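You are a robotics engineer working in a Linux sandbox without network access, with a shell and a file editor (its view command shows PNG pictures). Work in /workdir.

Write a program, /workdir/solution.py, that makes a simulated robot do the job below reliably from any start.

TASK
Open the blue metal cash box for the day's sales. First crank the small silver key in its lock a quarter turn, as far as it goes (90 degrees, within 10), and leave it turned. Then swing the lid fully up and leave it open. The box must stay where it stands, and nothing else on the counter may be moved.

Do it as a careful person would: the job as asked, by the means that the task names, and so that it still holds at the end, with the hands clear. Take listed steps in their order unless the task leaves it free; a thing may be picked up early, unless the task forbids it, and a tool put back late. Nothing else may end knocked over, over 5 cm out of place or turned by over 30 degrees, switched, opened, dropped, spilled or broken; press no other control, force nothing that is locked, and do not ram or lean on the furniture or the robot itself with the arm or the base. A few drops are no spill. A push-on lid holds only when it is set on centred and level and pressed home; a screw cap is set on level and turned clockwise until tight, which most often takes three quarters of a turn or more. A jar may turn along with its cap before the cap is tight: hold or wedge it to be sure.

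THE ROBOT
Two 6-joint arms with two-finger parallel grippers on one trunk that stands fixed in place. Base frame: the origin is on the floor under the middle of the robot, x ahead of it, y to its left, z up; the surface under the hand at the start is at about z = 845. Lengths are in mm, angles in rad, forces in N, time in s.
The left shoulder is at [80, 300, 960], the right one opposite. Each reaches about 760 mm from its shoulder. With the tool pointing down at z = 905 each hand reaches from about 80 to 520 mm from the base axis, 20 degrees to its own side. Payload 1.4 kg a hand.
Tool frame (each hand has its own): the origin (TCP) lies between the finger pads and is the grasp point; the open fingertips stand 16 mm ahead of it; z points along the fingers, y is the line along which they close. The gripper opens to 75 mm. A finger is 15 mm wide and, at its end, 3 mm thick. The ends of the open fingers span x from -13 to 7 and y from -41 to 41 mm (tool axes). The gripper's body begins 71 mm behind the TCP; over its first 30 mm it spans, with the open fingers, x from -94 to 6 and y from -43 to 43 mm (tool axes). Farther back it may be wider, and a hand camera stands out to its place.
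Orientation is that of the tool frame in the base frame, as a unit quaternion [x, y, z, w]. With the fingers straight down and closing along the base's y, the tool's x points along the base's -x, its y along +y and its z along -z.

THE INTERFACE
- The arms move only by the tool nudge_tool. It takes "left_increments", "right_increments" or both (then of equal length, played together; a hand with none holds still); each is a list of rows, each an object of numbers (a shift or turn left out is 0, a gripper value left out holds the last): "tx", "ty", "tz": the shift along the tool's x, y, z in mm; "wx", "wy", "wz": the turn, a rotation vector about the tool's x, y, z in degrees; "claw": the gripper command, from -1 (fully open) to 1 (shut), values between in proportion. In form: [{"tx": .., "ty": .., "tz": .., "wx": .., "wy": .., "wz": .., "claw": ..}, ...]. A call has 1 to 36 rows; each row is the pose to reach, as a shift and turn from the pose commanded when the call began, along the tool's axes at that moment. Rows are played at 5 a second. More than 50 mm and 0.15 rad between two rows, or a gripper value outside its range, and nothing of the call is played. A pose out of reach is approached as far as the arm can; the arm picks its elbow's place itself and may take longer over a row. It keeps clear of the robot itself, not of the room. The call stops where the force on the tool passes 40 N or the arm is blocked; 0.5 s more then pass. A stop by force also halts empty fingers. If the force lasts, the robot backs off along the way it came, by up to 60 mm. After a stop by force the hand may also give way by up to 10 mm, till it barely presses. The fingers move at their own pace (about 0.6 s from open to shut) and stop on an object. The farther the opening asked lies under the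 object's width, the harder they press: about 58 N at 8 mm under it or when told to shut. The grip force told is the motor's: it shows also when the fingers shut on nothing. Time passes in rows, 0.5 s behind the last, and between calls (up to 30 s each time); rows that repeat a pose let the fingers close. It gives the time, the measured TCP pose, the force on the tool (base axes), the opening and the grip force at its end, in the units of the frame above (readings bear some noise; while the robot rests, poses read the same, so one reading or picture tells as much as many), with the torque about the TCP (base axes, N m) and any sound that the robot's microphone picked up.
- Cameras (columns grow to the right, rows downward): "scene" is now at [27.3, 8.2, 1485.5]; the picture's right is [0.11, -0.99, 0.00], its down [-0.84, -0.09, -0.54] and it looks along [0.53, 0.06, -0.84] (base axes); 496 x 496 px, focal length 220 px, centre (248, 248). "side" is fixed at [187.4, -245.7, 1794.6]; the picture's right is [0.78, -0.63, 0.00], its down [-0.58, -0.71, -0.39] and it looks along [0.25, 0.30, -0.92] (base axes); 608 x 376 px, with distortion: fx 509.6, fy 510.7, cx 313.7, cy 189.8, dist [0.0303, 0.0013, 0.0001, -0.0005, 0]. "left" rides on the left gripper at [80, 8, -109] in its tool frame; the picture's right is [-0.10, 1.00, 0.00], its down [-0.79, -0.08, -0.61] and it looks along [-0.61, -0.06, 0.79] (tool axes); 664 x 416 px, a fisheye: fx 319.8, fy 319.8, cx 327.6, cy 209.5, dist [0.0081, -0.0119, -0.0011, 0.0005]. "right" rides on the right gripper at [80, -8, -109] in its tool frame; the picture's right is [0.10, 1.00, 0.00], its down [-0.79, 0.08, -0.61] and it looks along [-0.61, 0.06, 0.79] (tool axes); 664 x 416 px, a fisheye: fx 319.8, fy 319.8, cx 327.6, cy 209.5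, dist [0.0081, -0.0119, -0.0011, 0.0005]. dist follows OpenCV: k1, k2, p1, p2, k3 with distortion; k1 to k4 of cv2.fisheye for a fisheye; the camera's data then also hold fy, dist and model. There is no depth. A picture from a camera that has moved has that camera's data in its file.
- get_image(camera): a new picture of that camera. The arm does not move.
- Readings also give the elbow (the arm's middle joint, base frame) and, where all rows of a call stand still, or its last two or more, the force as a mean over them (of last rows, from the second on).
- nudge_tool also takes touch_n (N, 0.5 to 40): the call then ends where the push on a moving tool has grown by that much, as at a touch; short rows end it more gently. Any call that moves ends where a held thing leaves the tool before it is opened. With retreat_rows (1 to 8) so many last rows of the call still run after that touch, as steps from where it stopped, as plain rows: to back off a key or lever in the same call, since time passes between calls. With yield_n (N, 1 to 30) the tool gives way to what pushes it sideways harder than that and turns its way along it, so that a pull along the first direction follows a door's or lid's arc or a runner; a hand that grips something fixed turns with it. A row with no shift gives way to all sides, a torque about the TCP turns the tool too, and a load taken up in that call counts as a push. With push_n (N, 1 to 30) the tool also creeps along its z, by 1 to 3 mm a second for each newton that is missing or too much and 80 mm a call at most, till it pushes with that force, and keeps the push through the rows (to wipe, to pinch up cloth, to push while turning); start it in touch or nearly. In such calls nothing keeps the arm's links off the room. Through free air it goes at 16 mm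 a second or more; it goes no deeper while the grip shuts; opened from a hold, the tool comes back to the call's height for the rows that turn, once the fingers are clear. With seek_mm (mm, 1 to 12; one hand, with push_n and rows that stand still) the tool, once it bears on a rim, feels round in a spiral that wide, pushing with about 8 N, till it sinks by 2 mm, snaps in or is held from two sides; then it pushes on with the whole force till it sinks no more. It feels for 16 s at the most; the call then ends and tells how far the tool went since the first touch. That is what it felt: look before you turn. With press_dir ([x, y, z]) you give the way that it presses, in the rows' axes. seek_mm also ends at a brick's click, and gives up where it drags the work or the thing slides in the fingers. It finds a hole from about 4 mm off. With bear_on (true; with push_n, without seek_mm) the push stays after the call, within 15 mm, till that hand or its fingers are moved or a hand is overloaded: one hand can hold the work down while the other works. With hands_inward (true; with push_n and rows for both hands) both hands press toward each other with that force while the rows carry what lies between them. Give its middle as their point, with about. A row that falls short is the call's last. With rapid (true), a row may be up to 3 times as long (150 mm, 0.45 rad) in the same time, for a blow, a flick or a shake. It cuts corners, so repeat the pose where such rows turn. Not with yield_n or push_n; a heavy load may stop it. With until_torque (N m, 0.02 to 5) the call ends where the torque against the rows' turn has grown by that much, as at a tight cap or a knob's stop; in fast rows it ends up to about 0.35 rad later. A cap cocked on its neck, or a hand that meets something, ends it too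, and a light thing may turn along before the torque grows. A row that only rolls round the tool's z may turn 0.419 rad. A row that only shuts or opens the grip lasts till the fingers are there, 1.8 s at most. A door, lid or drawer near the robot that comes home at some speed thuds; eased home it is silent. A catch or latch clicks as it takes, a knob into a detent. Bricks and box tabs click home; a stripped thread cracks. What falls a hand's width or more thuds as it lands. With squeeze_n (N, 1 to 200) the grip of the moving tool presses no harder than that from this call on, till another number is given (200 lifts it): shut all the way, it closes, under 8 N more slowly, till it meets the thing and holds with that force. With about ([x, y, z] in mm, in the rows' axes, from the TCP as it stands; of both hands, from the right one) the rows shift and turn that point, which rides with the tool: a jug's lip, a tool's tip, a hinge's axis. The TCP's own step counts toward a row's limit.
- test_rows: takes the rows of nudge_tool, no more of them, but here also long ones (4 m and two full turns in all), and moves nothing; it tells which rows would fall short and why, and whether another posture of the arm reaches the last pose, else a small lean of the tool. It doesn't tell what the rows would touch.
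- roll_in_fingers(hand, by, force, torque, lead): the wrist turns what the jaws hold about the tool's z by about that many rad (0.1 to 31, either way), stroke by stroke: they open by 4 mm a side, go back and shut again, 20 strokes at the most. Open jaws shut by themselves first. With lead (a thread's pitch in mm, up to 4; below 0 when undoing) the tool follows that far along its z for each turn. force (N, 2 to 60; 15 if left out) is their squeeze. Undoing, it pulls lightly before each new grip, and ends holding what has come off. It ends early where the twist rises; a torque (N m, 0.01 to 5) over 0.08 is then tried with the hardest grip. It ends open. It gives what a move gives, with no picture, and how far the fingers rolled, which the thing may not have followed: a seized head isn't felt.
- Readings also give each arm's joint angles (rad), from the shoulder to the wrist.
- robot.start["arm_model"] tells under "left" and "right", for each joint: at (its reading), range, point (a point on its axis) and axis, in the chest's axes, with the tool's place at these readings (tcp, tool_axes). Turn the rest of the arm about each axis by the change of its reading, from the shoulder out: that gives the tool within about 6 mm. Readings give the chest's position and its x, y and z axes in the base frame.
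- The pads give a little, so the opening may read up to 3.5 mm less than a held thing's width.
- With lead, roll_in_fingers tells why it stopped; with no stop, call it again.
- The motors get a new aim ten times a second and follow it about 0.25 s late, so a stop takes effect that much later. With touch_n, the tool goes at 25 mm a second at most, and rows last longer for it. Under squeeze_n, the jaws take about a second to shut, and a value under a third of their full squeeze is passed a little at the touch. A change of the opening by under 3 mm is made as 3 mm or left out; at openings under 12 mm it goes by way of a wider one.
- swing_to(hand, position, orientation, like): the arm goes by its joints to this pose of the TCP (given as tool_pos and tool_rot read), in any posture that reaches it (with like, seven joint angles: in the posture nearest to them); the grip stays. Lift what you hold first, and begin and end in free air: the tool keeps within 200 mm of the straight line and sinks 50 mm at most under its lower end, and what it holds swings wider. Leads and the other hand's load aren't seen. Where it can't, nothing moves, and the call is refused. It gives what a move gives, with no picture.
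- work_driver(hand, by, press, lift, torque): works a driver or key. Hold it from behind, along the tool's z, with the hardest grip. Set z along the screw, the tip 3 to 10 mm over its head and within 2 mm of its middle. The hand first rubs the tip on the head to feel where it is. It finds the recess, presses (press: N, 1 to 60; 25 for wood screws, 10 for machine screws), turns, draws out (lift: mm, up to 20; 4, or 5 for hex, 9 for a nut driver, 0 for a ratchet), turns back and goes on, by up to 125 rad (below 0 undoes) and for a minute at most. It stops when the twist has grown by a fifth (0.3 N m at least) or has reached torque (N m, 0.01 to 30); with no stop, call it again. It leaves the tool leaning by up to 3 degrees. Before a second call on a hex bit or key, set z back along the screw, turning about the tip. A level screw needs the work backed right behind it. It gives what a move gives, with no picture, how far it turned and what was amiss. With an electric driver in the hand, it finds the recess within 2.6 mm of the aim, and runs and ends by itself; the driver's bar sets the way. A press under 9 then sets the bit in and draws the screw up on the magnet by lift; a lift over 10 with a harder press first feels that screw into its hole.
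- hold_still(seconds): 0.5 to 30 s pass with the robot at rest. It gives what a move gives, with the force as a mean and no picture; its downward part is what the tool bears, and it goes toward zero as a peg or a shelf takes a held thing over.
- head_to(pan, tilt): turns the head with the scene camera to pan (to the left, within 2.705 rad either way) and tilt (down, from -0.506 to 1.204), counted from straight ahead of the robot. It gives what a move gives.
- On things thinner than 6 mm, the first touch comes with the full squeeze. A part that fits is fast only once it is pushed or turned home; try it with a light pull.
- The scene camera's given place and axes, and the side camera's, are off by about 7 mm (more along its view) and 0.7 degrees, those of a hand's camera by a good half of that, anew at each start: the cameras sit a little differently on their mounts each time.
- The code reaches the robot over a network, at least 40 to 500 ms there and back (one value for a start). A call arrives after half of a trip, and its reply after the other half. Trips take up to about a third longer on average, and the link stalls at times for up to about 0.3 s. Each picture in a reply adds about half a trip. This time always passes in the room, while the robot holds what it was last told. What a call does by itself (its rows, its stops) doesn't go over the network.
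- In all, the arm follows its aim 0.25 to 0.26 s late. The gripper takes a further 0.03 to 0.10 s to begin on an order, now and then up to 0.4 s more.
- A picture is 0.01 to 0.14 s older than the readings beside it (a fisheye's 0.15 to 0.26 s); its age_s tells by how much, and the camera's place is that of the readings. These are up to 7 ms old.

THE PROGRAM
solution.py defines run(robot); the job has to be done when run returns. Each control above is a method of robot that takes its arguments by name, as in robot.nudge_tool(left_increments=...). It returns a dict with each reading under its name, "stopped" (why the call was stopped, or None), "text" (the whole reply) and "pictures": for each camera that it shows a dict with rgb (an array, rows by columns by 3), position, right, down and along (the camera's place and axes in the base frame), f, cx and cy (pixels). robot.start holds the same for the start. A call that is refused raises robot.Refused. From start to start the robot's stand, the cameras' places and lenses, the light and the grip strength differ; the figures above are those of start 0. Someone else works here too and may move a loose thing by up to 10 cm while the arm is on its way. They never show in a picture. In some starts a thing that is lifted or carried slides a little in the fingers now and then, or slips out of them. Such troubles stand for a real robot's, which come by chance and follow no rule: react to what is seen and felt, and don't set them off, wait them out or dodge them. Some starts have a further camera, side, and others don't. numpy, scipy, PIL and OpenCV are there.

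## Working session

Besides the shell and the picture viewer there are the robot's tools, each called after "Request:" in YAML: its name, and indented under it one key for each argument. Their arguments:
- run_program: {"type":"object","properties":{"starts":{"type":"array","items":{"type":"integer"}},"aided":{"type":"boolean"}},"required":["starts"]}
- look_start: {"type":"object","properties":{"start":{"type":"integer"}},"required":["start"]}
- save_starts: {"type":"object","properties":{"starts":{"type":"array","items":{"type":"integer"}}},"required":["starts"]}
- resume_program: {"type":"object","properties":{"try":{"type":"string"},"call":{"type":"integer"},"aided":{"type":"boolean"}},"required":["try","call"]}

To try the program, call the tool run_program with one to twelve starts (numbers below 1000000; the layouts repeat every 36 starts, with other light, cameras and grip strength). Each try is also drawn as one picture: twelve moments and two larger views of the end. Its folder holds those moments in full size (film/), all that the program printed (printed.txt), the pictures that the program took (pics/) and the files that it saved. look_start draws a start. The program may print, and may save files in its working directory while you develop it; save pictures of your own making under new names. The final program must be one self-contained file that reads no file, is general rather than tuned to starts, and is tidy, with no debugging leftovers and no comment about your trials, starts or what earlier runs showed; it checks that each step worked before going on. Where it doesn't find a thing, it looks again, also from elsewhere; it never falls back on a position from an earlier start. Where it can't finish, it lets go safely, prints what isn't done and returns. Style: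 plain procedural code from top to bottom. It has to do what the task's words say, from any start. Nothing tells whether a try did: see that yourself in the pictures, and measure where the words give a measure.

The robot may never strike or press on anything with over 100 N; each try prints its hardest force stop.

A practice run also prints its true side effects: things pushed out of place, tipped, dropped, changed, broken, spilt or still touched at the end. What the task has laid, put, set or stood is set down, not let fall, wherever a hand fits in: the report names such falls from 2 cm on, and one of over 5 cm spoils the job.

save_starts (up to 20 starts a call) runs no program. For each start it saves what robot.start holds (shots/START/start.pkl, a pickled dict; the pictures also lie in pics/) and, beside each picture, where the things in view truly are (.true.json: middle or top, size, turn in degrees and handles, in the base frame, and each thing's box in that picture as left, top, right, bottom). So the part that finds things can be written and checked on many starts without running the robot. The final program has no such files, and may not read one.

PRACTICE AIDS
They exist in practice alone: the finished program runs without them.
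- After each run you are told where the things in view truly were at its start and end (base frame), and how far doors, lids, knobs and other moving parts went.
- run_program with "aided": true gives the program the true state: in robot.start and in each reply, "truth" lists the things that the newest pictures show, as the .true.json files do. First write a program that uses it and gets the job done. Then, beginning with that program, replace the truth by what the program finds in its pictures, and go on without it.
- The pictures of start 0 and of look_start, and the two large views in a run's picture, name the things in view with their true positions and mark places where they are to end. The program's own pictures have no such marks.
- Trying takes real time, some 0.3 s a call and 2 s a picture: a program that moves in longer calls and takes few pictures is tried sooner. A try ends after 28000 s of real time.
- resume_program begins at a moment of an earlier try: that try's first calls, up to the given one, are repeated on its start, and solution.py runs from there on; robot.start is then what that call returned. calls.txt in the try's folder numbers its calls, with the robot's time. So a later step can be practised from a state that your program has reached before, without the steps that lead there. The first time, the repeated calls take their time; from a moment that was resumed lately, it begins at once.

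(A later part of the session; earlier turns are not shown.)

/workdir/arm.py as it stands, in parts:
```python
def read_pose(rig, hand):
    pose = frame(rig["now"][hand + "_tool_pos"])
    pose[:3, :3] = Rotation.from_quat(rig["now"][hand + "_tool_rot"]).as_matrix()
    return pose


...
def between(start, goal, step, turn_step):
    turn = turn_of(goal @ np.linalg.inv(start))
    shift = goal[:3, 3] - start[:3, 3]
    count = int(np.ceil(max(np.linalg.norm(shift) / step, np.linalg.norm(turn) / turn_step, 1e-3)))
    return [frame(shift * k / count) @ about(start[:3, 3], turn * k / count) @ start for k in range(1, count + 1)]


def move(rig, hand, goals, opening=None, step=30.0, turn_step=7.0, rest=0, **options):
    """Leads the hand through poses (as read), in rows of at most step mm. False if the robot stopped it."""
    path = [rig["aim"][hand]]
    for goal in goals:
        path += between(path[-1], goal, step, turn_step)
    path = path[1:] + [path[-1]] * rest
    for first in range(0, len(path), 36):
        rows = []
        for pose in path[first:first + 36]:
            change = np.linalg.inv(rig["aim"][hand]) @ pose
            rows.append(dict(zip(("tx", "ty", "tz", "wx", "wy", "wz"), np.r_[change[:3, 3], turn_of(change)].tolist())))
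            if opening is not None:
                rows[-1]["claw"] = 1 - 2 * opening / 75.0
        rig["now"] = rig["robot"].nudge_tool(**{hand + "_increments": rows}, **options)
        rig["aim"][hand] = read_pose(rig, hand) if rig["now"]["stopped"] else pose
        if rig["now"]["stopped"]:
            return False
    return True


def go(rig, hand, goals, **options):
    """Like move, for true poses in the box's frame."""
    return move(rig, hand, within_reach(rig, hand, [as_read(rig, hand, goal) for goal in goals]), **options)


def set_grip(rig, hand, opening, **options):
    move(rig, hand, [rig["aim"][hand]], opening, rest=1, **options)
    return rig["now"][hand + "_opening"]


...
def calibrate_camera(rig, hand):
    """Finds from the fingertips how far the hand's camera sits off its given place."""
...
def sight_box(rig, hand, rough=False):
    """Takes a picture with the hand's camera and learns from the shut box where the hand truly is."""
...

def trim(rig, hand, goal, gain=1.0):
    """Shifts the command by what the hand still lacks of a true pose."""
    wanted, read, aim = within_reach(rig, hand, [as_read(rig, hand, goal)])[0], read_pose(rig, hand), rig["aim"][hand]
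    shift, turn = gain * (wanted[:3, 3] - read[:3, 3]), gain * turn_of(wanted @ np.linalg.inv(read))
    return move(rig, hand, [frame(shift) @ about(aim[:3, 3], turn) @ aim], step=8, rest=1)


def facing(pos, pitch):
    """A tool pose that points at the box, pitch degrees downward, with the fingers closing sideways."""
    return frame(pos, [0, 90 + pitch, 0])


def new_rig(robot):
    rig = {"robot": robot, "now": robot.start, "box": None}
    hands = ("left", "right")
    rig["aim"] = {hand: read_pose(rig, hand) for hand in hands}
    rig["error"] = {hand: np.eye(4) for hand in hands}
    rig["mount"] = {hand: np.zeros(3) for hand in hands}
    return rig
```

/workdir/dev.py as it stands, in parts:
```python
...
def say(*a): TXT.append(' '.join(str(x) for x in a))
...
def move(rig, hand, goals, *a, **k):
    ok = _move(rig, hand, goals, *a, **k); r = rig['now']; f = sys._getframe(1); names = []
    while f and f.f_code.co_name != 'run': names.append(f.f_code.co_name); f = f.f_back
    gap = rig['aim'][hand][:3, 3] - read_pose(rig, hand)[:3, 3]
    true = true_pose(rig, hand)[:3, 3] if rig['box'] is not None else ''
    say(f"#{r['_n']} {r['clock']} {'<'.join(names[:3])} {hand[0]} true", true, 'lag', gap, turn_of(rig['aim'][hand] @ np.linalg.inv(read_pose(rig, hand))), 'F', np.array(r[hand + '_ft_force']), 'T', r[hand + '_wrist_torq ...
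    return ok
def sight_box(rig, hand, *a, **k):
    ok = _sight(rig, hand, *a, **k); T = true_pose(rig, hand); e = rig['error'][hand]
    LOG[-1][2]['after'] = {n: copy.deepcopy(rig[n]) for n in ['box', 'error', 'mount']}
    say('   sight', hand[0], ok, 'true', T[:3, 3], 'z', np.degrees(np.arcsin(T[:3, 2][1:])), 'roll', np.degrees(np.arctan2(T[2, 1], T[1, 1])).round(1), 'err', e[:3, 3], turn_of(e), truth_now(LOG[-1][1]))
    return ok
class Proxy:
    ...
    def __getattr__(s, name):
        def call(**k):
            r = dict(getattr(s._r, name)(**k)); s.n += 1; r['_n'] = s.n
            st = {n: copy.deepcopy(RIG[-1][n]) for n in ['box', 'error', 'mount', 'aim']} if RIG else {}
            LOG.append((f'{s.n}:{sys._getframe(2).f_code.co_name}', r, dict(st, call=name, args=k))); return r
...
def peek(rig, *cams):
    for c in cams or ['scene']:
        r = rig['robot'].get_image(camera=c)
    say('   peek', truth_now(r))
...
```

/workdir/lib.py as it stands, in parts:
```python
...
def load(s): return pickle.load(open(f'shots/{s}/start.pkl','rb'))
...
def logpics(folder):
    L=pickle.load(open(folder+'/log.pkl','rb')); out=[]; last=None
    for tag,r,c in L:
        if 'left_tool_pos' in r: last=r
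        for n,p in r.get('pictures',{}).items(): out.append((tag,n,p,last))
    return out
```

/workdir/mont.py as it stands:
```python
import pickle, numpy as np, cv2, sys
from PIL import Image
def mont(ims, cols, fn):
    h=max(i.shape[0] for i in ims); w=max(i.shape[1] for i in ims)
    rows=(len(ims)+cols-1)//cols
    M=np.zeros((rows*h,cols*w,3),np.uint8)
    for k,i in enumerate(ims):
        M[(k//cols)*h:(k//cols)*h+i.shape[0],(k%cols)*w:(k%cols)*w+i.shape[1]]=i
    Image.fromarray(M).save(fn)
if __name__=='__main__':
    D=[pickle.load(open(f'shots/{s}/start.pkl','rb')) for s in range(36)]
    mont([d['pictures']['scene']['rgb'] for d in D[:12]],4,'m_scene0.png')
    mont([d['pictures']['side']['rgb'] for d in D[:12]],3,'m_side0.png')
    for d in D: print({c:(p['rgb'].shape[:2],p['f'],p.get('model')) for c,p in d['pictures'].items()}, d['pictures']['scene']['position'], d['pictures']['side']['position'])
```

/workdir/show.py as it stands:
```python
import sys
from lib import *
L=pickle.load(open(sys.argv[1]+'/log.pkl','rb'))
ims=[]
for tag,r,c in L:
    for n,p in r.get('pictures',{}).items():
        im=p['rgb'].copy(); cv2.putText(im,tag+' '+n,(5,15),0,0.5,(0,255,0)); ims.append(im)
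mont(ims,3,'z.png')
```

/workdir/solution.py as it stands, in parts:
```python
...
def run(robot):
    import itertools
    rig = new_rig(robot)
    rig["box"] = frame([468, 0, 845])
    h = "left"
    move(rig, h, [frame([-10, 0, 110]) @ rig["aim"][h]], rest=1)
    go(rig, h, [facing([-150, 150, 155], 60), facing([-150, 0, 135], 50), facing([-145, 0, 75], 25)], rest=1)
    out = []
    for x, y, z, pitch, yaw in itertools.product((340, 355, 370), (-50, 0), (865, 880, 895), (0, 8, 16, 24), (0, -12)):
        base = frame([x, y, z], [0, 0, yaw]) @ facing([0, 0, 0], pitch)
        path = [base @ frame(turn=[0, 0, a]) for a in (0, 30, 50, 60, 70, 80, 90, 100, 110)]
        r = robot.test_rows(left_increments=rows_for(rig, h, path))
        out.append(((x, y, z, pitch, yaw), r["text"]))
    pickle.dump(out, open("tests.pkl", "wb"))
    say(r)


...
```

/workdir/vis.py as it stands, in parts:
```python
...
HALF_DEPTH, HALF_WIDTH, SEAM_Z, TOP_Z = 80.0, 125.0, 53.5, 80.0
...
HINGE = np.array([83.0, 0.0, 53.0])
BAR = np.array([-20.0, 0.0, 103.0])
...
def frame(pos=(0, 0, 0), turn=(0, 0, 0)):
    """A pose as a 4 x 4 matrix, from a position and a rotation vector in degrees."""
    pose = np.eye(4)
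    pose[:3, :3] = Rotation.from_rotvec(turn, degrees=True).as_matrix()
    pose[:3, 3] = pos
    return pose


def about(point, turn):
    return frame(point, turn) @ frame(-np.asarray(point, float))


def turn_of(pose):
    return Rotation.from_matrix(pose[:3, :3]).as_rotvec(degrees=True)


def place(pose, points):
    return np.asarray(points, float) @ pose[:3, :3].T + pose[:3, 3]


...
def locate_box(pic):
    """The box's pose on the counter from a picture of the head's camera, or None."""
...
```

```bash
cd /workdir; python - <<'EOF'
s=open('arm.py').read()
a=s.index('def move('); b=s.index('def go(')
s=s[:a]+'''def rows_to(start, poses):
    changes = [np.linalg.inv(start) @ pose for pose in poses]
    return [dict(zip(("tx", "ty", "tz", "wx", "wy", "wz"), np.r_[change[:3, 3], turn_of(change)].tolist())) for change in changes]


def move(rig, hand, goals, opening=None, step=30.0, turn_step=7.0, **options):
    """Leads the hand through poses (as read), in rows of at most step mm. The rows make up what the hand
    lacks, so a second move to the same pose takes out the arm's sag. False if the robot cut it short."""
    path = [read_pose(rig, hand)]
    for goal in goals:
        path += between(path[-1], goal, step, turn_step)
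    path.append(path[-1])
    for first in range(0, len(path) - 1, 36):
        rows = rows_to(path[first], path[first + 1:first + 37])
        if opening is not None:
            rows = [dict(row, claw=1 - 2 * opening / 75.0) for row in rows]
        rig["now"] = rig["robot"].nudge_tool(**{hand + "_increments": rows}, **options)
        if rig["now"]["stopped"] or "out of reach" in rig["now"]["text"]:
            return False
    return True


'''+s[b:]
s=s.replace('''move(rig, hand, [rig["aim"][hand]], opening, rest=1, **options)''','''move(rig, hand, [read_pose(rig, hand)], opening, **options)''')
a=s.index('def trim('); b=s.index('def facing(')
s=s[:a]+s[b:]
s=s.replace('''    rig["aim"] = {hand: read_pose(rig, hand) for hand in hands}\n''','')
open('arm.py','w').write(s)
d=open('dev.py').read()
d=d.replace("    gap = rig['aim'][hand][:3, 3] - read_pose(rig, hand)[:3, 3]\n","    gap = goals[-1][:3, 3] - read_pose(rig, hand)[:3, 3]\n")
d=d.replace("turn_of(rig['aim'][hand] @ np.linalg.inv(read_pose(rig, hand)))","turn_of(goals[-1] @ np.linalg.inv(read_pose(rig, hand)))").replace("'lag'","'miss'").replace(", 'mount', 'aim']",", 'mount']")
open('dev.py','w').write(d)
EOF
cat > job.py <<'EOF'


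def at_key(roll, pitch=14.0, back=0.0):
    return facing([-104, 0, 35], pitch) @ frame(turn=[0, 0, roll]) @ frame([4, 0, -8 - back])


def at_bar(lid, back=0.0):
    p, g = np.radians([55 + lid / 6, 15])
    z = np.array([np.cos(p) * np.cos(g), np.sin(g), -np.sin(p) * np.cos(g)])
    y = -np.array([np.sin(p), 0, np.cos(p)])
    pose = frame(place(about(HINGE, [0, lid, 0]), BAR) - (5 + back) * z)
    pose[:3, :3] = np.c_[np.cross(y, z), y, z]
    return pose


def at_side(lid, back=0.0):
    swing = about(HINGE, [0, lid, 0])
    z = (frame(turn=[0, 0, -60]) @ facing([0, 0, 0], 10))[:3, 2]
    x = np.cross(swing[:3, 2], z)
    x /= np.linalg.norm(x)
    pose = frame(place(swing, [-37, HALF_WIDTH, 66.5]) + (20 - back) * z)
    pose[:3, :3] = np.c_[x, np.cross(z, x), z]
    return pose


def run(robot):
    rig = new_rig(robot)
    rig["box"] = locate_box(robot.start["pictures"]["scene"])
    for hand in ("left", "right"):
        move(rig, hand, [frame([-10, 0, 110]) @ read_pose(rig, hand)])
        say(calibrate_camera(rig, hand), rig["mount"][hand])
    h = "left"
    go(rig, h, [facing([-150, 150, 155], 60), facing([-150, 0, 135], 50)])
    sight_box(rig, h, True)
    go(rig, h, [facing([-145, 0, 75], 25)], opening=24)
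    sight_box(rig, h)
    go(rig, h, [at_key(0, back=28)])
    sight_box(rig, h)
    go(rig, h, [at_key(0)], step=10)
    sight_box(rig, h)
    for _ in range(2):
        go(rig, h, [at_key(0)], step=10)
        sight_box(rig, h)
    set_grip(rig, h, 0, squeeze_n=12)
    sight_box(rig, h)
    for a in (30, 60, 90):
        go(rig, h, [at_key(a - 20), at_key(a - 10), at_key(a)])
        sight_box(rig, h)
    go(rig, h, [at_key(100)])
    sight_box(rig, h)
    set_grip(rig, h, 24)
    sight_box(rig, h)
    go(rig, h, [at_key(100, back=30)], step=10)
    sight_box(rig, h)
    go(rig, h, [frame([-10, 0, 20]) @ at_key(50, 20, 30), facing([-145, 0, 80], 25)], opening=60)
    sight_box(rig, h)
    go(rig, h, [facing([-150, 0, 135], 50)])
    sight_box(rig, h)
    go(rig, h, [facing([-130, 150, 170], 45), frame([0, 0, 20]) @ at_side(30, 100)], opening=70)
    sight_box(rig, h, True)
    go(rig, h, [at_side(30, 60)])
    sight_box(rig, h)
    h = "right"
    go(rig, h, [frame([0, -100, 40]) @ at_bar(0, 70), at_bar(0, 70)], opening=20)
    sight_box(rig, h, True)
    go(rig, h, [at_bar(0, 25)], step=15)
    sight_box(rig, h)
    go(rig, h, [at_bar(0)], step=10)
    sight_box(rig, h)
    go(rig, h, [at_bar(0)], step=10)
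    sight_box(rig, h)
    set_grip(rig, h, 0, squeeze_n=25)
    sight_box(rig, h)
    go(rig, h, [at_bar(a) for a in (5, 10, 15, 20, 25, 30)], step=10)
    peek(rig, "left")
    go(rig, h, [at_bar(30)], step=10)
    peek(rig, "right", "left", "scene")
    go(rig, "left", [at_side(30)], step=12)
    peek(rig, "left")
    go(rig, "left", [at_side(34)], opening=40, step=12)
    peek(rig, "left")
    set_grip(rig, h, 20)
    go(rig, h, [at_bar(34, 50)], step=15)
    peek(rig, "left")
    go(rig, h, [frame([-40, -200, 20]) @ at_bar(34, 50)])
    go(rig, "left", [at_side(a) for a in range(40, 66, 5)], step=12)
    peek(rig, "left", "right")
    go(rig, "left", [at_side(a) for a in range(68, 93, 3)], step=12)
    peek(rig, "left")
    go(rig, "left", [at_side(a) for a in range(94, 101, 2)], opening=50, step=12)
    peek(rig, "left")
    set_grip(rig, "left", 70)
    go(rig, "left", [at_side(100, 90)], step=15)
    peek(rig, "left", "right", "scene")
EOF
cat vis.py arm.py job.py dev.py > solution.py
```

```text
(no output)
```

Request:
run_program:
  starts: [4]
  aided: true

```text
start 4: the program ran to its end; ended at 87 s after 74 calls; force stops 0; side effects: none; picture: runs/007_start4/film.png
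truly, at the start (base frame, mm): cash box key middle [381.0, 0.0, 885.0], turned to -0.0 degrees (shut 0.0, open 90.0); cash box lid middle [468.0, 0.0, 920.0], turned to -0.0 degrees (shut 0.0, open 100.0); soy sauce bottle middle [630.0, -315.0, 942.0], turned -160.0 degrees; fish sauce bottle middle [640.0, -230.0, 930.0], turned -50.0 degrees; credit slip middle [650.0, 322.0, 846.0], its own corners [[585.0, 286.0, 845.0], [712.0, 282.0, 845.0], [715.0, 358.0, 845.0], [588.0, 362.0, 845.0]], 100% lying open; empty refill bottle middle [650.0, 225.0, 942.0], turned -90.0 degrees; soy sauce bottle middle [645.0, -400.0, 942.0], turned 70.0 degrees; soy sauce cap middle [630.0, -315.0, 1033.0], turned -160.0 degrees; fish sauce cap middle [640.0, -230.0, 1011.0], turned -50.0 degrees; kitchen scale tare button middle [619.0, -105.0, 864.0], slid to -0.0 (shut 0.0, open 2.0); soy sauce bottle middle [635.0, -480.0, 942.0], turned 25.0 degrees; coin middle [680.0, 400.0, 846.0], turned -40.0 degrees; refill bottle cap middle [650.0, 225.0, 1033.0], turned -90.0 degrees; soy sauce cap middle [645.0, -400.0, 1033.0], turned 70.0 degrees; cash box middle [468.0, 0.0, 873.0], turned -90.0 degrees; soy sauce cap middle [635.0, -480.0, 1033.0], turned 25.0 degrees
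truly, at the end (base frame, mm): cash box key middle [377.0, -8.0, 880.0], turned to 90.0 degrees (shut 0.0, open 90.0); cash box lid middle [583.0, -8.0, 976.0], turned to 100.0 degrees (shut 0.0, open 100.0); refill bottle cap middle [650.0, 225.0, 1033.0], turned -90.0 degrees; empty refill bottle middle [650.0, 225.0, 942.0], turned -90.0 degrees; fish sauce cap middle [640.0, -230.0, 1011.0], turned -50.0 degrees; rice scoop middle [720.0, 110.0, 866.0], turned 2.0 degrees; soy sauce cap middle [630.0, -315.0, 1033.0], turned -160.0 degrees; credit slip middle [650.0, 322.0, 846.0], its own corners [[585.0, 286.0, 845.0], [712.0, 282.0, 845.0], [715.0, 358.0, 845.0], [588.0, 362.0, 845.0]], 100% lying open; cash box middle [464.0, -5.0, 873.0], turned -91.0 degrees; fish sauce bottle middle [640.0, -230.0, 930.0], turned -50.0 degrees; soy sauce bottle middle [630.0, -315.0, 942.0], turned -160.0 degrees; soy sauce cap middle [645.0, -400.0, 1033.0], turned 70.0 degrees; funnel middle [810.0, 270.0, 907.0], turned -70.0 degrees; kitchen scale tare button middle [619.0, -105.0, 864.0], slid to -0.0 (shut 0.0, open 2.0); coin middle [680.0, 400.0, 846.0], turned -40.0 degrees; kitchen scale middle [705.0, -50.0, 854.0], turned -90.0 degrees
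truly, parts that move: cash box key turns from 0 (shut) to 90 (open) degrees: -0 at the start, -0 to 90 on the way, 90 at the end; cash box lid turns from 0 (shut) to 100 (open) degrees: -0 at the start, -0 to 100 on the way, 100 at the end; kitchen scale tare button slides from 0 (shut) to 2 (open) mm: -0 at the start, -0 to -0 on the way, -0 at the end
```

```bash
cd /workdir; cat runs/007_start4/log.txt; python show.py runs/007_start4; python - <<'EOF'
import pickle,cv2
from mont import mont
L=pickle.load(open('runs/007_start4/log.pkl','rb'))
ims=[]
for tag,r,c in L:
    for n,p in r.get('pictures',{}).items():
        im=p['rgb'].copy(); cv2.putText(im,tag+' '+n,(5,15),0,0.5,(0,255,0)); ims.append(im)
print(len(ims))
mont(ims[-12:],3,'z.png')
EOF
```

```text
#1 1.7  l true [-92.7 298.5 143.9] miss [0.9 0.6 6.3] [-0.  -1.   0.1] F [-1.1 -0.3 -1.9] T [0.0, -0.02, -0.04] o 74.9 0.2 q [ 0 23 75 83 90  0] 
True [ 3.5  4.  -0.7]
#3 3.7  r true [ -86.3 -304.5  143.7] miss [0.1 0.6 6.3] [-0.  -0.9  0. ] F [ 3.   0.4 -0.1] T [0.01, 0.02, -0.05] o 74.9 0.0 q [ 0 23 75 83 91  0] 
True [ 4.4  2.8 -4.5]
#5 7.4 go l true [-150.6    3.3  140.3] miss [ 0.6 -3.3 -5.3] [ 0.1  0.2 -0.1] F [-1.1  4.  -0.8] T [0.03, 0.04, -0.02] o 74.9 0.0 q [ 57  11  96  48 122  49] 
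   sight l True true [-142.2   16.1  133.9] z [  1.8 -48.4] roll 3.6 err [ 8.5 12.8 -6.5] [ 3.7 -1.2 -1.5] key=-0.0 lid=-0.0 box=[468.0, 0.0, 873.0]
#7 9.4 go l true [-142.1   -4.1   80.5] miss [-2.9  4.2 -5.5] [ 1.   0.7 -0.1] F [-0.1 -0.2  2.6] T [-0.03, 0.05, -0.03] o 24.4 0.1 q [ 66  10 122   6 145  48] 
   sight l True true [-137.9  -10.    82.2] z [  2.  -25.7] roll -0.3 err [12.6  7.  -4.7] [4.3 0.3 0.8] key=-0.0 lid=-0.0 box=[468.0, 0.0, 873.0]
#9 11.2 go l true [-138.3   -0.1   38. ] miss [-1.6  0.1  1.8] [-0.2  0.1  0.2] F [ 0.2 -0.3  3.1] T [-0.01, 0.05, -0.05] o 24.4 0.0 q [ 69  19 139 -36 153  32] 
   sight l True true [-138.    -1.6   36.9] z [  0.4 -14. ] roll -0.6 err [13.   5.4 -5.8] [3.5 0.4 1.6] key=-0.0 lid=-0.0 box=[468.0, 0.0, 873.0]
#11 12.9 go l true [-117.4    5.3   29.9] miss [ 4.7 -5.3  3.2] [-0.9 -0.2 -0.5] F [-2.5  1.7  1.6] T [0.0, 0.0, 0.01] o 24.4 0.1 q [ 65  21 139 -42 149  27] 
   sight l True true [-120.     4.1   28.4] z [  0.2 -14.4] roll 1.1 err [10.4  4.3 -7.3] [3.7 0.6 1.1] key=-0.0 lid=-0.0 box=[468.0, 0.0, 873.0]
#13 14.3 go l true [-112.1   -1.4   33.6] miss [-0.7  1.4 -0.6] [-0.1 -0.1  0.2] F [-1.7  1.4  1.4] T [0.02, 0.01, 0.06] o 24.4 0.1 q [ 64  21 137 -42 148  27] 
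   sight l True true [-111.9   -1.6   33.6] z [ -0.2 -14.4] roll 0.1 err [10.6  4.1 -7.4] [3.7 0.8 1.1] key=-0.0 lid=-0.0 box=[468.0, 0.0, 873.0]
#15 15.8 go l true [-110.9   -4.2   36.1] miss [-1.8  4.2 -3. ] [0.8 0.4 0.5] F [ 0.  -2.2  1.7] T [0.01, 0.03, 0.0] o 24.4 0.1 q [ 64  21 137 -44 148  26] 
   sight l True true [-109.7    1.4   35.7] z [ -2.6 -12.9] roll 0.3 err [11.9  9.7 -7.8] [ 4.8 -0.  -1.1] key=-0.0 lid=-0.0 box=[468.0, 0.0, 873.0]
#17 18.4 set_grip l true [-110.1    2.4   33.7] miss [ 0.4 -1.   2. ] [-0.3 -0.2 -0.1] F [-0.7  0.8  0.4] T [0.0, -0.02, 0.04] o 3.0 8.9 q [ 64  22 137 -44 149  26] 
   sight l True true [-110.     2.3   34.2] z [ -2.3 -13.4] roll 0.5 err [11.9  9.6 -7.2] [ 4.7  0.3 -1. ] key=0.3 lid=-0.0 box=[468.0, 0.0, 873.0]
#19 20.9 go l true [-111.5    3.2   32.5] miss [-1.2 -1.2  1.1] [ 1.5  0.1 -0.4] F [-0.8  2.2 -0.4] T [-0.17, -0.14, 0.15] o 4.0 14.9 q [ 66  25 131 -36 152   4] 
   sight l True true [-110.1    2.7   34.9] z [  0.9 -13.8] roll 27.6 err [13.2  9.1 -4.8] [4.6 0.3 0. ] key=27.7 lid=-0.0 box=[467.0, 0.0, 873.0]
#21 23.3 go l true [-110.6   14.9   34.4] miss [ -1.8 -11.4   0.6] [-1.9  0.8 -2.8] F [ 1.1  1.6 -0.7] T [-0.1, -0.33, 0.27] o 4.6 15.5 q [ 68  30 128 -35 156 -27] 
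   sight l True true [-111.4   14.9   35.7] z [  8.  -12.9] roll 59.8 err [12.3  9.  -3.5] [4.2 0.4 5.1] key=60.7 lid=-0.0 box=[466.0, 5.0, 873.0]
#23 25.8 go l true [-111.7   10.1   37.8] miss [-0.2 -6.1 -0.9] [-0.1 -0.2 -1.4] F [0.5 3.  0. ] T [-0.13, -0.3, 0.22] o 6.6 15.1 q [ 69  32 132 -46 150 -61] 
   sight l True true [-110.1    8.9   37.5] z [  1.1 -14. ] roll 90.1 err [13.9  7.8 -3.9] [4.4 0.3 4.7] key=90.0 lid=-0.0 box=[466.0, 1.0, 873.0]
#25 28.0 go l true [-111.9   -1.1   37.9] miss [ 0.4  5.  -0.3] [ 1.5 -0.2  1. ] F [-0.4  2.   0.5] T [-0.19, -0.15, 0.15] o 8.6 13.0 q [ 69  34 132 -49 149 -71] 
   sight l True true [-114.5    1.8   40.5] z [ -2.3 -14.4] roll 99.9 err [11.3 10.7 -1.2] [5.  0.5 3.5] key=90.0 lid=-0.0 box=[465.0, -5.0, 873.0]
#27 29.6 set_grip l true [-116.9   -7.2   41.4] miss [ 2.5  9.  -0.9] [-0.7 -0.1  2.3] F [-1.1  0.6  0.7] T [-0.03, -0.04, 0.1] o 23.8 0.1 q [ 70  34 131 -49 147 -72] 
   sight l True true [-115.6   -9.3   40.5] z [ -4.4 -14.6] roll 101.1 err [12.6  8.7 -2.2] [5.  0.3 3.5] key=90.0 lid=-0.0 box=[465.0, -5.0, 873.0]
#29 31.5 go l true [-139.4   -0.    39.2] miss [-1.3  4.   5.6] [-0.8 -0.5  1.3] F [ 3.1 -2.7 -1.4] T [0.02, 0.08, -0.12] o 23.8 0.0 q [ 74  32 132 -42 153 -66] 
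   sight l True true [-138.6   -2.2   39.3] z [ -1.6 -13.9] roll 101.3 err [13.5  6.5 -2.1] [ 4.7 -0.5  3.1] key=90.0 lid=-0.0 box=[465.0, -5.0, 873.0]
#31 35.9 go l true [-146.4   -0.7   83.2] miss [ 1.4  0.7 -3.2] [-0.1  0.6 -0.2] F [ 1.4 -6.2 -1. ] T [0.04, -0.08, 0.06] o 59.7 0.0 q [ 67   6 130  -2 143  42] 
   sight l True true [-146.8   -0.8   79.1] z [ -0.5 -25.3] roll -0.1 err [13.1  6.3 -6.3] [4.5 0.4 2.4] key=90.0 lid=-0.0 box=[465.0, -5.0, 873.0]
#33 38.0 go l true [-151.3    3.4  134.9] miss [ 1.3 -3.4  0.1] [ 0.1 -0.2  0.2] F [-3.2  3.9 -2.5] T [0.01, -0.05, 0.0] o 59.7 0.1 q [ 58   6 101  43 119  48] 
   sight l True true [-153.5    6.7  135.2] z [ -1.5 -49.5] roll -0.4 err [10.8  9.7 -6. ] [ 4.2 -0.3  0.6] key=90.0 lid=-0.0 box=[465.0, -5.0, 873.0]
#35 43.5 go l true [-54.5 193.2 156.2] miss [0.7 0.1 2.3] [ 0.4 -0.2 -0.4] F [-3.7 -1.6 -1.1] T [0.01, -0.02, 0.07] o 69.6 0.0 q [ -2 -13 145 -16  27 -85] 
   sight l True true [-52.1 187.4 152.2] z [-58.  -13.8] roll 85.9 err [ 13.2   3.8 -10.1] [1.4 1.7 2.2] key=90.0 lid=-0.0 box=[465.0, -5.0, 873.0]
#37 45.2 go l true [-31.4 160.3 136.9] miss [-2.5 -1.1 -5.2] [-0.2  0.4  0.1] F [-1.6  2.3  2.8] T [0.0, 0.06, -0.02] o 69.6 0.1 q [  4  -3 149 -41  32 -78] 
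   sight l True true [-28.9 162.7 136.1] z [-58.2  -9.8] roll 84.6 err [ 15.7   6.3 -10.8] [1.2 1.6 2.6] key=90.0 lid=-0.0 box=[465.0, -5.0, 873.0]
#39 50.2 go r true [-64.9 -21.1 167.2] miss [ 3.4  1.6 -4.9] [ 0.2  0.1 -0.2] F [-3.  -4.  -1.8] T [0.0, 0.02, 0.05] o 20.1 0.1 q [ 48  14  91  40 104 -51] 
   sight r True true [-54.8 -26.6 162.2] z [ 14.2 -53.9] roll -92.4 err [10.1 -5.6 -5. ] [-1.3  1.2  0.4] key=90.0 lid=-0.0 box=[465.0, -5.0, 873.0]
#41 52.0 go r true [-34.5  -4.3 133.7] miss [-2.1 -3.4 -7. ] [-0.8  0.8 -0.2] F [1.2 0.4 3. ] T [-0.01, 0.04, 0.01] o 20.1 0.0 q [ 48  19  92  31 104 -51] 
   sight r True true [-33.1  -4.5 132.6] z [ 16.2 -51.6] roll -90.0 err [11.5 -5.8 -6.1] [-1.1  1.7  0.9] key=90.0 lid=-0.0 box=[465.0, -5.0, 873.0]
#43 53.9 go r true [-24.8  -0.2 106.2] miss [ 2.  -1.1  0.7] [-0.  -0.1 -0.1] F [-1.4 -1.2  1.3] T [-0.02, 0.05, 0.01] o 20.1 0.0 q [ 47  22  93  28 105 -51] 
   sight r True true [-25.6   3.2 105.2] z [ 15.1 -52.1] roll -90.0 err [10.6 -2.4 -7.2] [-1.1  1.3  0.8] key=90.0 lid=-0.0 box=[465.0, -5.0, 873.0]
#45 55.3 go r true [-21.5  -2.6 104. ] miss [-1.3  1.3  3. ] [0.1 0.2 0.5] F [-2.1 -0.7  0.2] T [0.02, -0.03, -0.05] o 20.1 0.0 q [ 47  22  93  28 105 -51] 
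   sight r True true [-21.4  -2.1 103.9] z [ 14.5 -52.2] roll -89.4 err [10.7 -1.9 -7.2] [-1.2  1.3  0.7] key=90.0 lid=-0.0 box=[465.0, -5.0, 873.0]
#47 57.8 set_grip r true [-19.4  -2.  105.5] miss [-2.  -0.1 -1.6] [0.2 0.3 0. ] F [0.  1.3 0.3] T [-0.09, 0.07, 0.04] o 5.9 22.8 q [ 47  23  92  28 105 -51] 
   sight r True true [-19.6  -1.8 105.1] z [ 14.4 -52. ] roll -89.8 err [10.5 -1.7 -7.6] [-1.2  1.2  0.8] key=90.0 lid=-0.0 box=[465.0, -5.0, 873.0]
#49 61.5 go r true [  1.4  -4.9 133.8] miss [15.1  3.4 18.1] [ 1.1 -4.3  0. ] F [-7.  -4.8 -4.2] T [0.0, -0.01, -0.13] o 5.9 22.4 q [ 42  31  69  50  97 -52] 
   peek key=90.0 lid=18.1 box=[464.0, -6.0, 873.0]
#51 63.2 go r true [ 13.2  -5.  145.4] miss [3.3 3.7 6.5] [ 1.1 -1.6  0.1] F [-5.9 -5.  -5.1] T [0.05, 0.18, -0.05] o 5.9 22.7 q [ 42  31  67  50  98 -53] 
   peek key=90.0 lid=26.1 box=[464.0, -6.0, 873.0]
#55 66.2 go l true [ -7.9 108.7 117. ] miss [ 3.6 -0.8  4.2] [-0.3 -0.7  0.3] F [-3.2  0.9  1.7] T [0.01, 0.03, -0.05] o 69.6 0.0 q [ 14   8 144 -49  41 -75] 
   peek key=90.0 lid=26.2 box=[464.0, -6.0, 873.0]
#57 68.0 go l true [  1.  107.2 124.9] miss [-0.1  0.7  2.9] [ 0.1 -0.5 -0.1] F [-4.1 -0.5 -3. ] T [-0.07, -0.14, 0.1] o 49.5 0.1 q [ 14   8 142 -47  41 -70] 
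   peek key=90.0 lid=28.2 box=[464.0, -5.0, 873.0]
#59 69.4 set_grip r true [ 22.9  -0.6 152.8] miss [-7.2 -4.3 -5. ] [-1.   2.1 -0.4] F [-3.1 -2.3 -2.9] T [0.05, -0.09, -0.04] o 20.1 0.8 q [ 42  31  67  47  99 -54] 
#60 71.1 go r true [  5.8 -12.4 202.5] miss [-6.3 -1.8 -4.2] [-0.6  1.9 -0. ] F [ 0.2 -1.6 -2.9] T [0.03, -0.04, 0.05] o 19.8 0.1 q [ 42  28  61  56  98 -54] 
   peek key=90.0 lid=28.9 box=[464.0, -5.0, 873.0]
#62 73.7 go r true [ -38.8 -214.2  225.4] miss [-1.7 -0.  -7. ] [-0.4  0.7  0.4] F [2.5 2.3 2.9] T [0.0, -0.06, -0.06] o 19.8 0.0 q [ 17  -4  93  56  84 -73] 
#63 76.1 go l true [ 53.1 107.6 165.5] miss [ 1.2  0.4 -1.5] [-0.2  0.6 -0.2] F [-4.7 -0.9 -1.6] T [0.0, -0.14, 0.0] o 39.9 0.4 q [ 11  12 121 -30  39 -44] 
   peek key=90.0 lid=61.5 box=[464.0, -5.0, 873.0]
#66 79.7 go l true [111.8 106.4 170.3] miss [-1.3  1.6 -1.3] [ 0.2 -0.  -0.1] F [-2.7 -0.5 -0.7] T [0.04, 0.06, 0.01] o 39.9 0.4 q [  8  26  98 -20  36 -16] 
   peek key=90.0 lid=95.2 box=[464.0, -5.0, 873.0]
#68 81.7 go l true [127.1 108.3 172.7] miss [-0.1 -0.4 -7.4] [0.1 1.4 0.2] F [-4.  -0.4 -1.5] T [0.04, -0.08, 0.02] o 50.2 0.0 q [  7  30  92 -19  35  -7] 
   peek key=90.0 lid=100.0 box=[464.0, -5.0, 873.0]
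#70 84.1 set_grip l true [127.1 107.1 172.7] miss [0.  1.2 0. ] [-0.   0.1  0.1] F [-0.3  0.3 -0.9] T [-0.02, -0.01, 0.06] o 70.0 0.1 q [  7  30  92 -19  35  -7] 
#71 86.2 go l true [ 88.2 186.4 175. ] miss [-5.6 -1.7  6. ] [ 0.3 -0.9 -0.3] F [ 5.8 -0.5 -0.3] T [0.0, -0.03, 0.08] o 70.0 0.0 q [ -3  21 102 -14  26 -12] 
   peek key=90.0 lid=100.0 box=[464.0, -5.0, 873.0]
38
```

View /workdir/z.png

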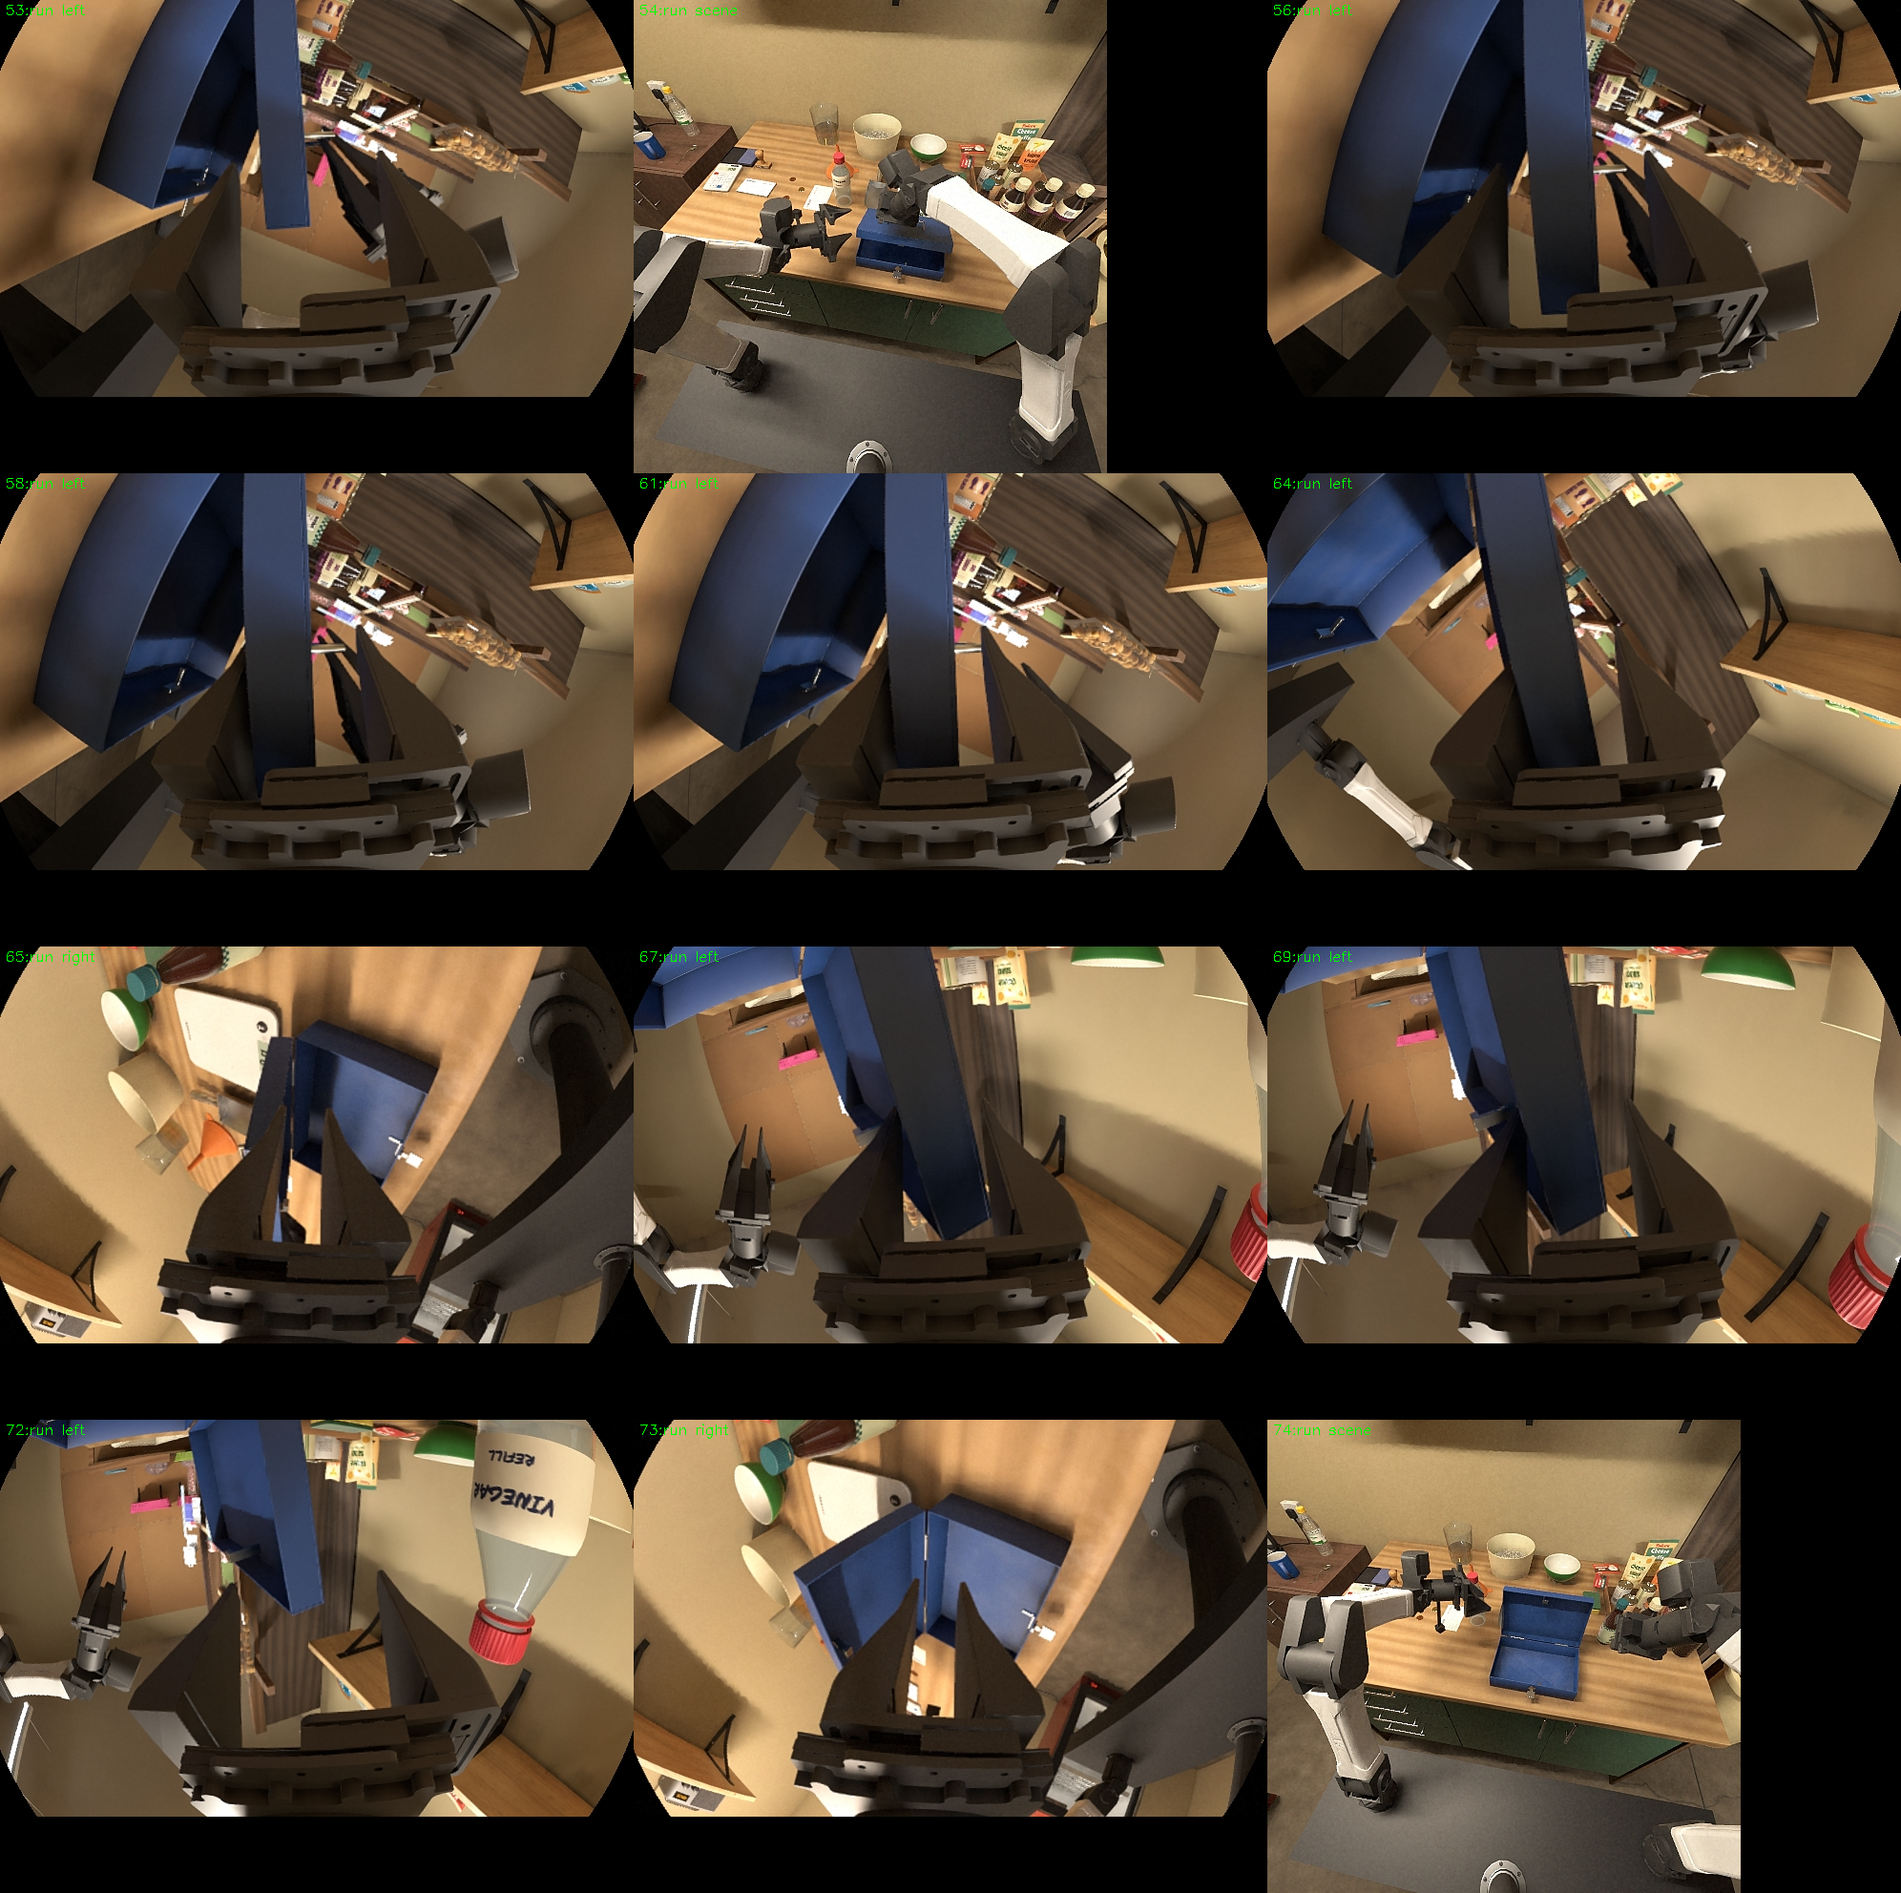

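```bash
cd /workdir; cat > t.py <<'EOF'
from tl import *
import sys
L=pickle.load(open('runs/007_start4/log.pkl','rb'))
ims=[]
for tag,r,c in L[8:26]:
    t={x['name']:x for x in r['truth']}
    print(tag,c['call'],r.get('left_tool_pos'),t.get('cash box',{}).get('yaw'),t.get('cash box key',{}).get('centre'),[ {k:round(v,1) for k,v in x.items()} for x in c['args'].get('left_increments',[])[-1:]])
    if 'left_tool_pos' in r: last=r
    for n,p in r.get('pictures',{}).items():
        if tag.split(':')[0] in ('12','14','16','18','22','26'):
            im=p['rgb'].copy(); cv2.putText(im,tag+' '+n,(5,15),0,0.5,(0,255,0)); ims.append(im); print('     ',p['position'],p.get('age_s'))
mont(ims,3,'z.png')
print(L[14][1]['text'])
EOF
python t.py
```

```text
9:move nudge_tool [326.0, -5.8, 887.6] -90.0 [381.0, 0.0, 885.0] [{'tx': 38.1, 'ty': 13.5, 'tz': 16.3, 'wx': 2.1, 'wy': -11.7, 'wz': 1.1}]
10:sight_box get_image None -90.0 [381.0, 0.0, 885.0] []
11:move nudge_tool [346.6, 0.9, 880.6] -90.0 [381.0, 0.0, 885.0] [{'tx': -2.3, 'ty': 2.4, 'tz': 25.4, 'wx': 0.4, 'wy': 0.0, 'wz': 0.7}]
12:sight_box get_image None -90.0 [381.0, 0.0, 885.0] []
      [221.5  10.2 828.6] 0.173
13:move nudge_tool [354.5, -4.7, 885.8] -90.0 [381.0, 0.0, 885.0] [{'tx': -6.1, 'ty': -4.2, 'tz': 6.1, 'wx': 0.2, 'wy': -0.4, 'wz': -1.1}]
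14:sight_box get_image None -90.0 [381.0, 0.0, 885.0] []
      [229.    4.4 833. ] 0.187
15:move nudge_tool [355.4, -7.3, 888.3] -90.0 [381.0, 0.0, 885.0] [{'tx': 0.6, 'ty': 1.6, 'tz': -0.8, 'wx': -0.2, 'wy': -0.4, 'wz': -0.2}]
16:sight_box get_image None -90.0 [381.0, 0.0, 885.0] []
      [231.    1.2 833.7] 0.175
17:move nudge_tool [355.0, -6.3, 886.3] -90.0 [381.0, 0.0, 885.0] [{'tx': 0.0, 'ty': 0.0, 'tz': 0.0, 'wx': 0.0, 'wy': 0.0, 'wz': -0.0, 'claw': 1.0}]
18:sight_box get_image None -90.0 [381.0, 0.0, 885.0] []
      [230.4   2.  832.1] 0.17
19:move nudge_tool [353.6, -5.4, 884.6] -90.0 [381.0, -1.0, 885.0] [{'tx': 1.2, 'ty': -0.3, 'tz': -2.3, 'wx': -2.1, 'wy': 1.2, 'wz': 28.9}]
20:sight_box get_image None -90.0 [381.0, -1.0, 885.0] []
21:move nudge_tool [353.3, 6.8, 884.1] -94.0 [380.0, 7.0, 883.0] [{'tx': 0.7, 'ty': 0.5, 'tz': -2.1, 'wx': 0.7, 'wy': -0.5, 'wz': 31.9}]
22:sight_box get_image None -94.0 [380.0, 7.0, 883.0] []
      [236.3  75.2 872.3] 0.162
23:move nudge_tool [353.0, 2.0, 886.2] -94.0 [380.0, 2.0, 880.0] [{'tx': -9.7, 'ty': -5.0, 'tz': -1.0, 'wx': 3.1, 'wy': -7.5, 'wz': 30.3}]
24:sight_box get_image None -94.0 [380.0, 2.0, 880.0] []
25:move nudge_tool [351.1, -7.9, 886.6] -92.0 [379.0, -8.0, 880.0] [{'tx': -5.0, 'ty': -0.5, 'tz': -1.1, 'wx': -0.1, 'wy': -1.1, 'wz': 9.9}]
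26:sight_box get_image None -92.0 [379.0, -8.0, 880.0] []
      [259.   84.8 925.1] 0.18
clock: 15.8
left_tool_pos: [355.4, -7.3, 888.3]
left_tool_rot: [-0.009, 0.781, -0.043, 0.623]
left_ft_force: [0.0, -2.2, 1.7]
left_wrist_torque: [0.01, 0.03, 0.0]
left_opening: 24.4
left_grasp_force: 0.1
left_joint angles: [1.119, 0.375, 0.0, 2.398, -0.77, 2.59, 0.456]
left_elbow: [110.9, 195.0, 1206.0]
right_tool_pos: [387.9, -304.1, 988.9]
right_tool_rot: [0.001, 1.0, -0.004, -0.005]
right_ft_force: [0.7, 0.1, -1.3]
right_wrist_torque: [0.0, 0.01, -0.05]
right_opening: 74.9
right_grasp_force: 0.0
right_joint angles: [-0.007, 0.403, 0.0, 1.306, 1.443, 1.58, -0.005]
right_elbow: [183.1, -301.2, 1203.0]
left joints allow a turn about the tool's z of: [2.618, -1.571]
chest position: [-0.0, 0.2, 959.9]
chest axes: [[1.0, 0.0, 0.0], [0.0, 1.0, 0.0], [0.0, 0.0, 1.0]]
head pan, tilt: [0.173, 0.923]
```

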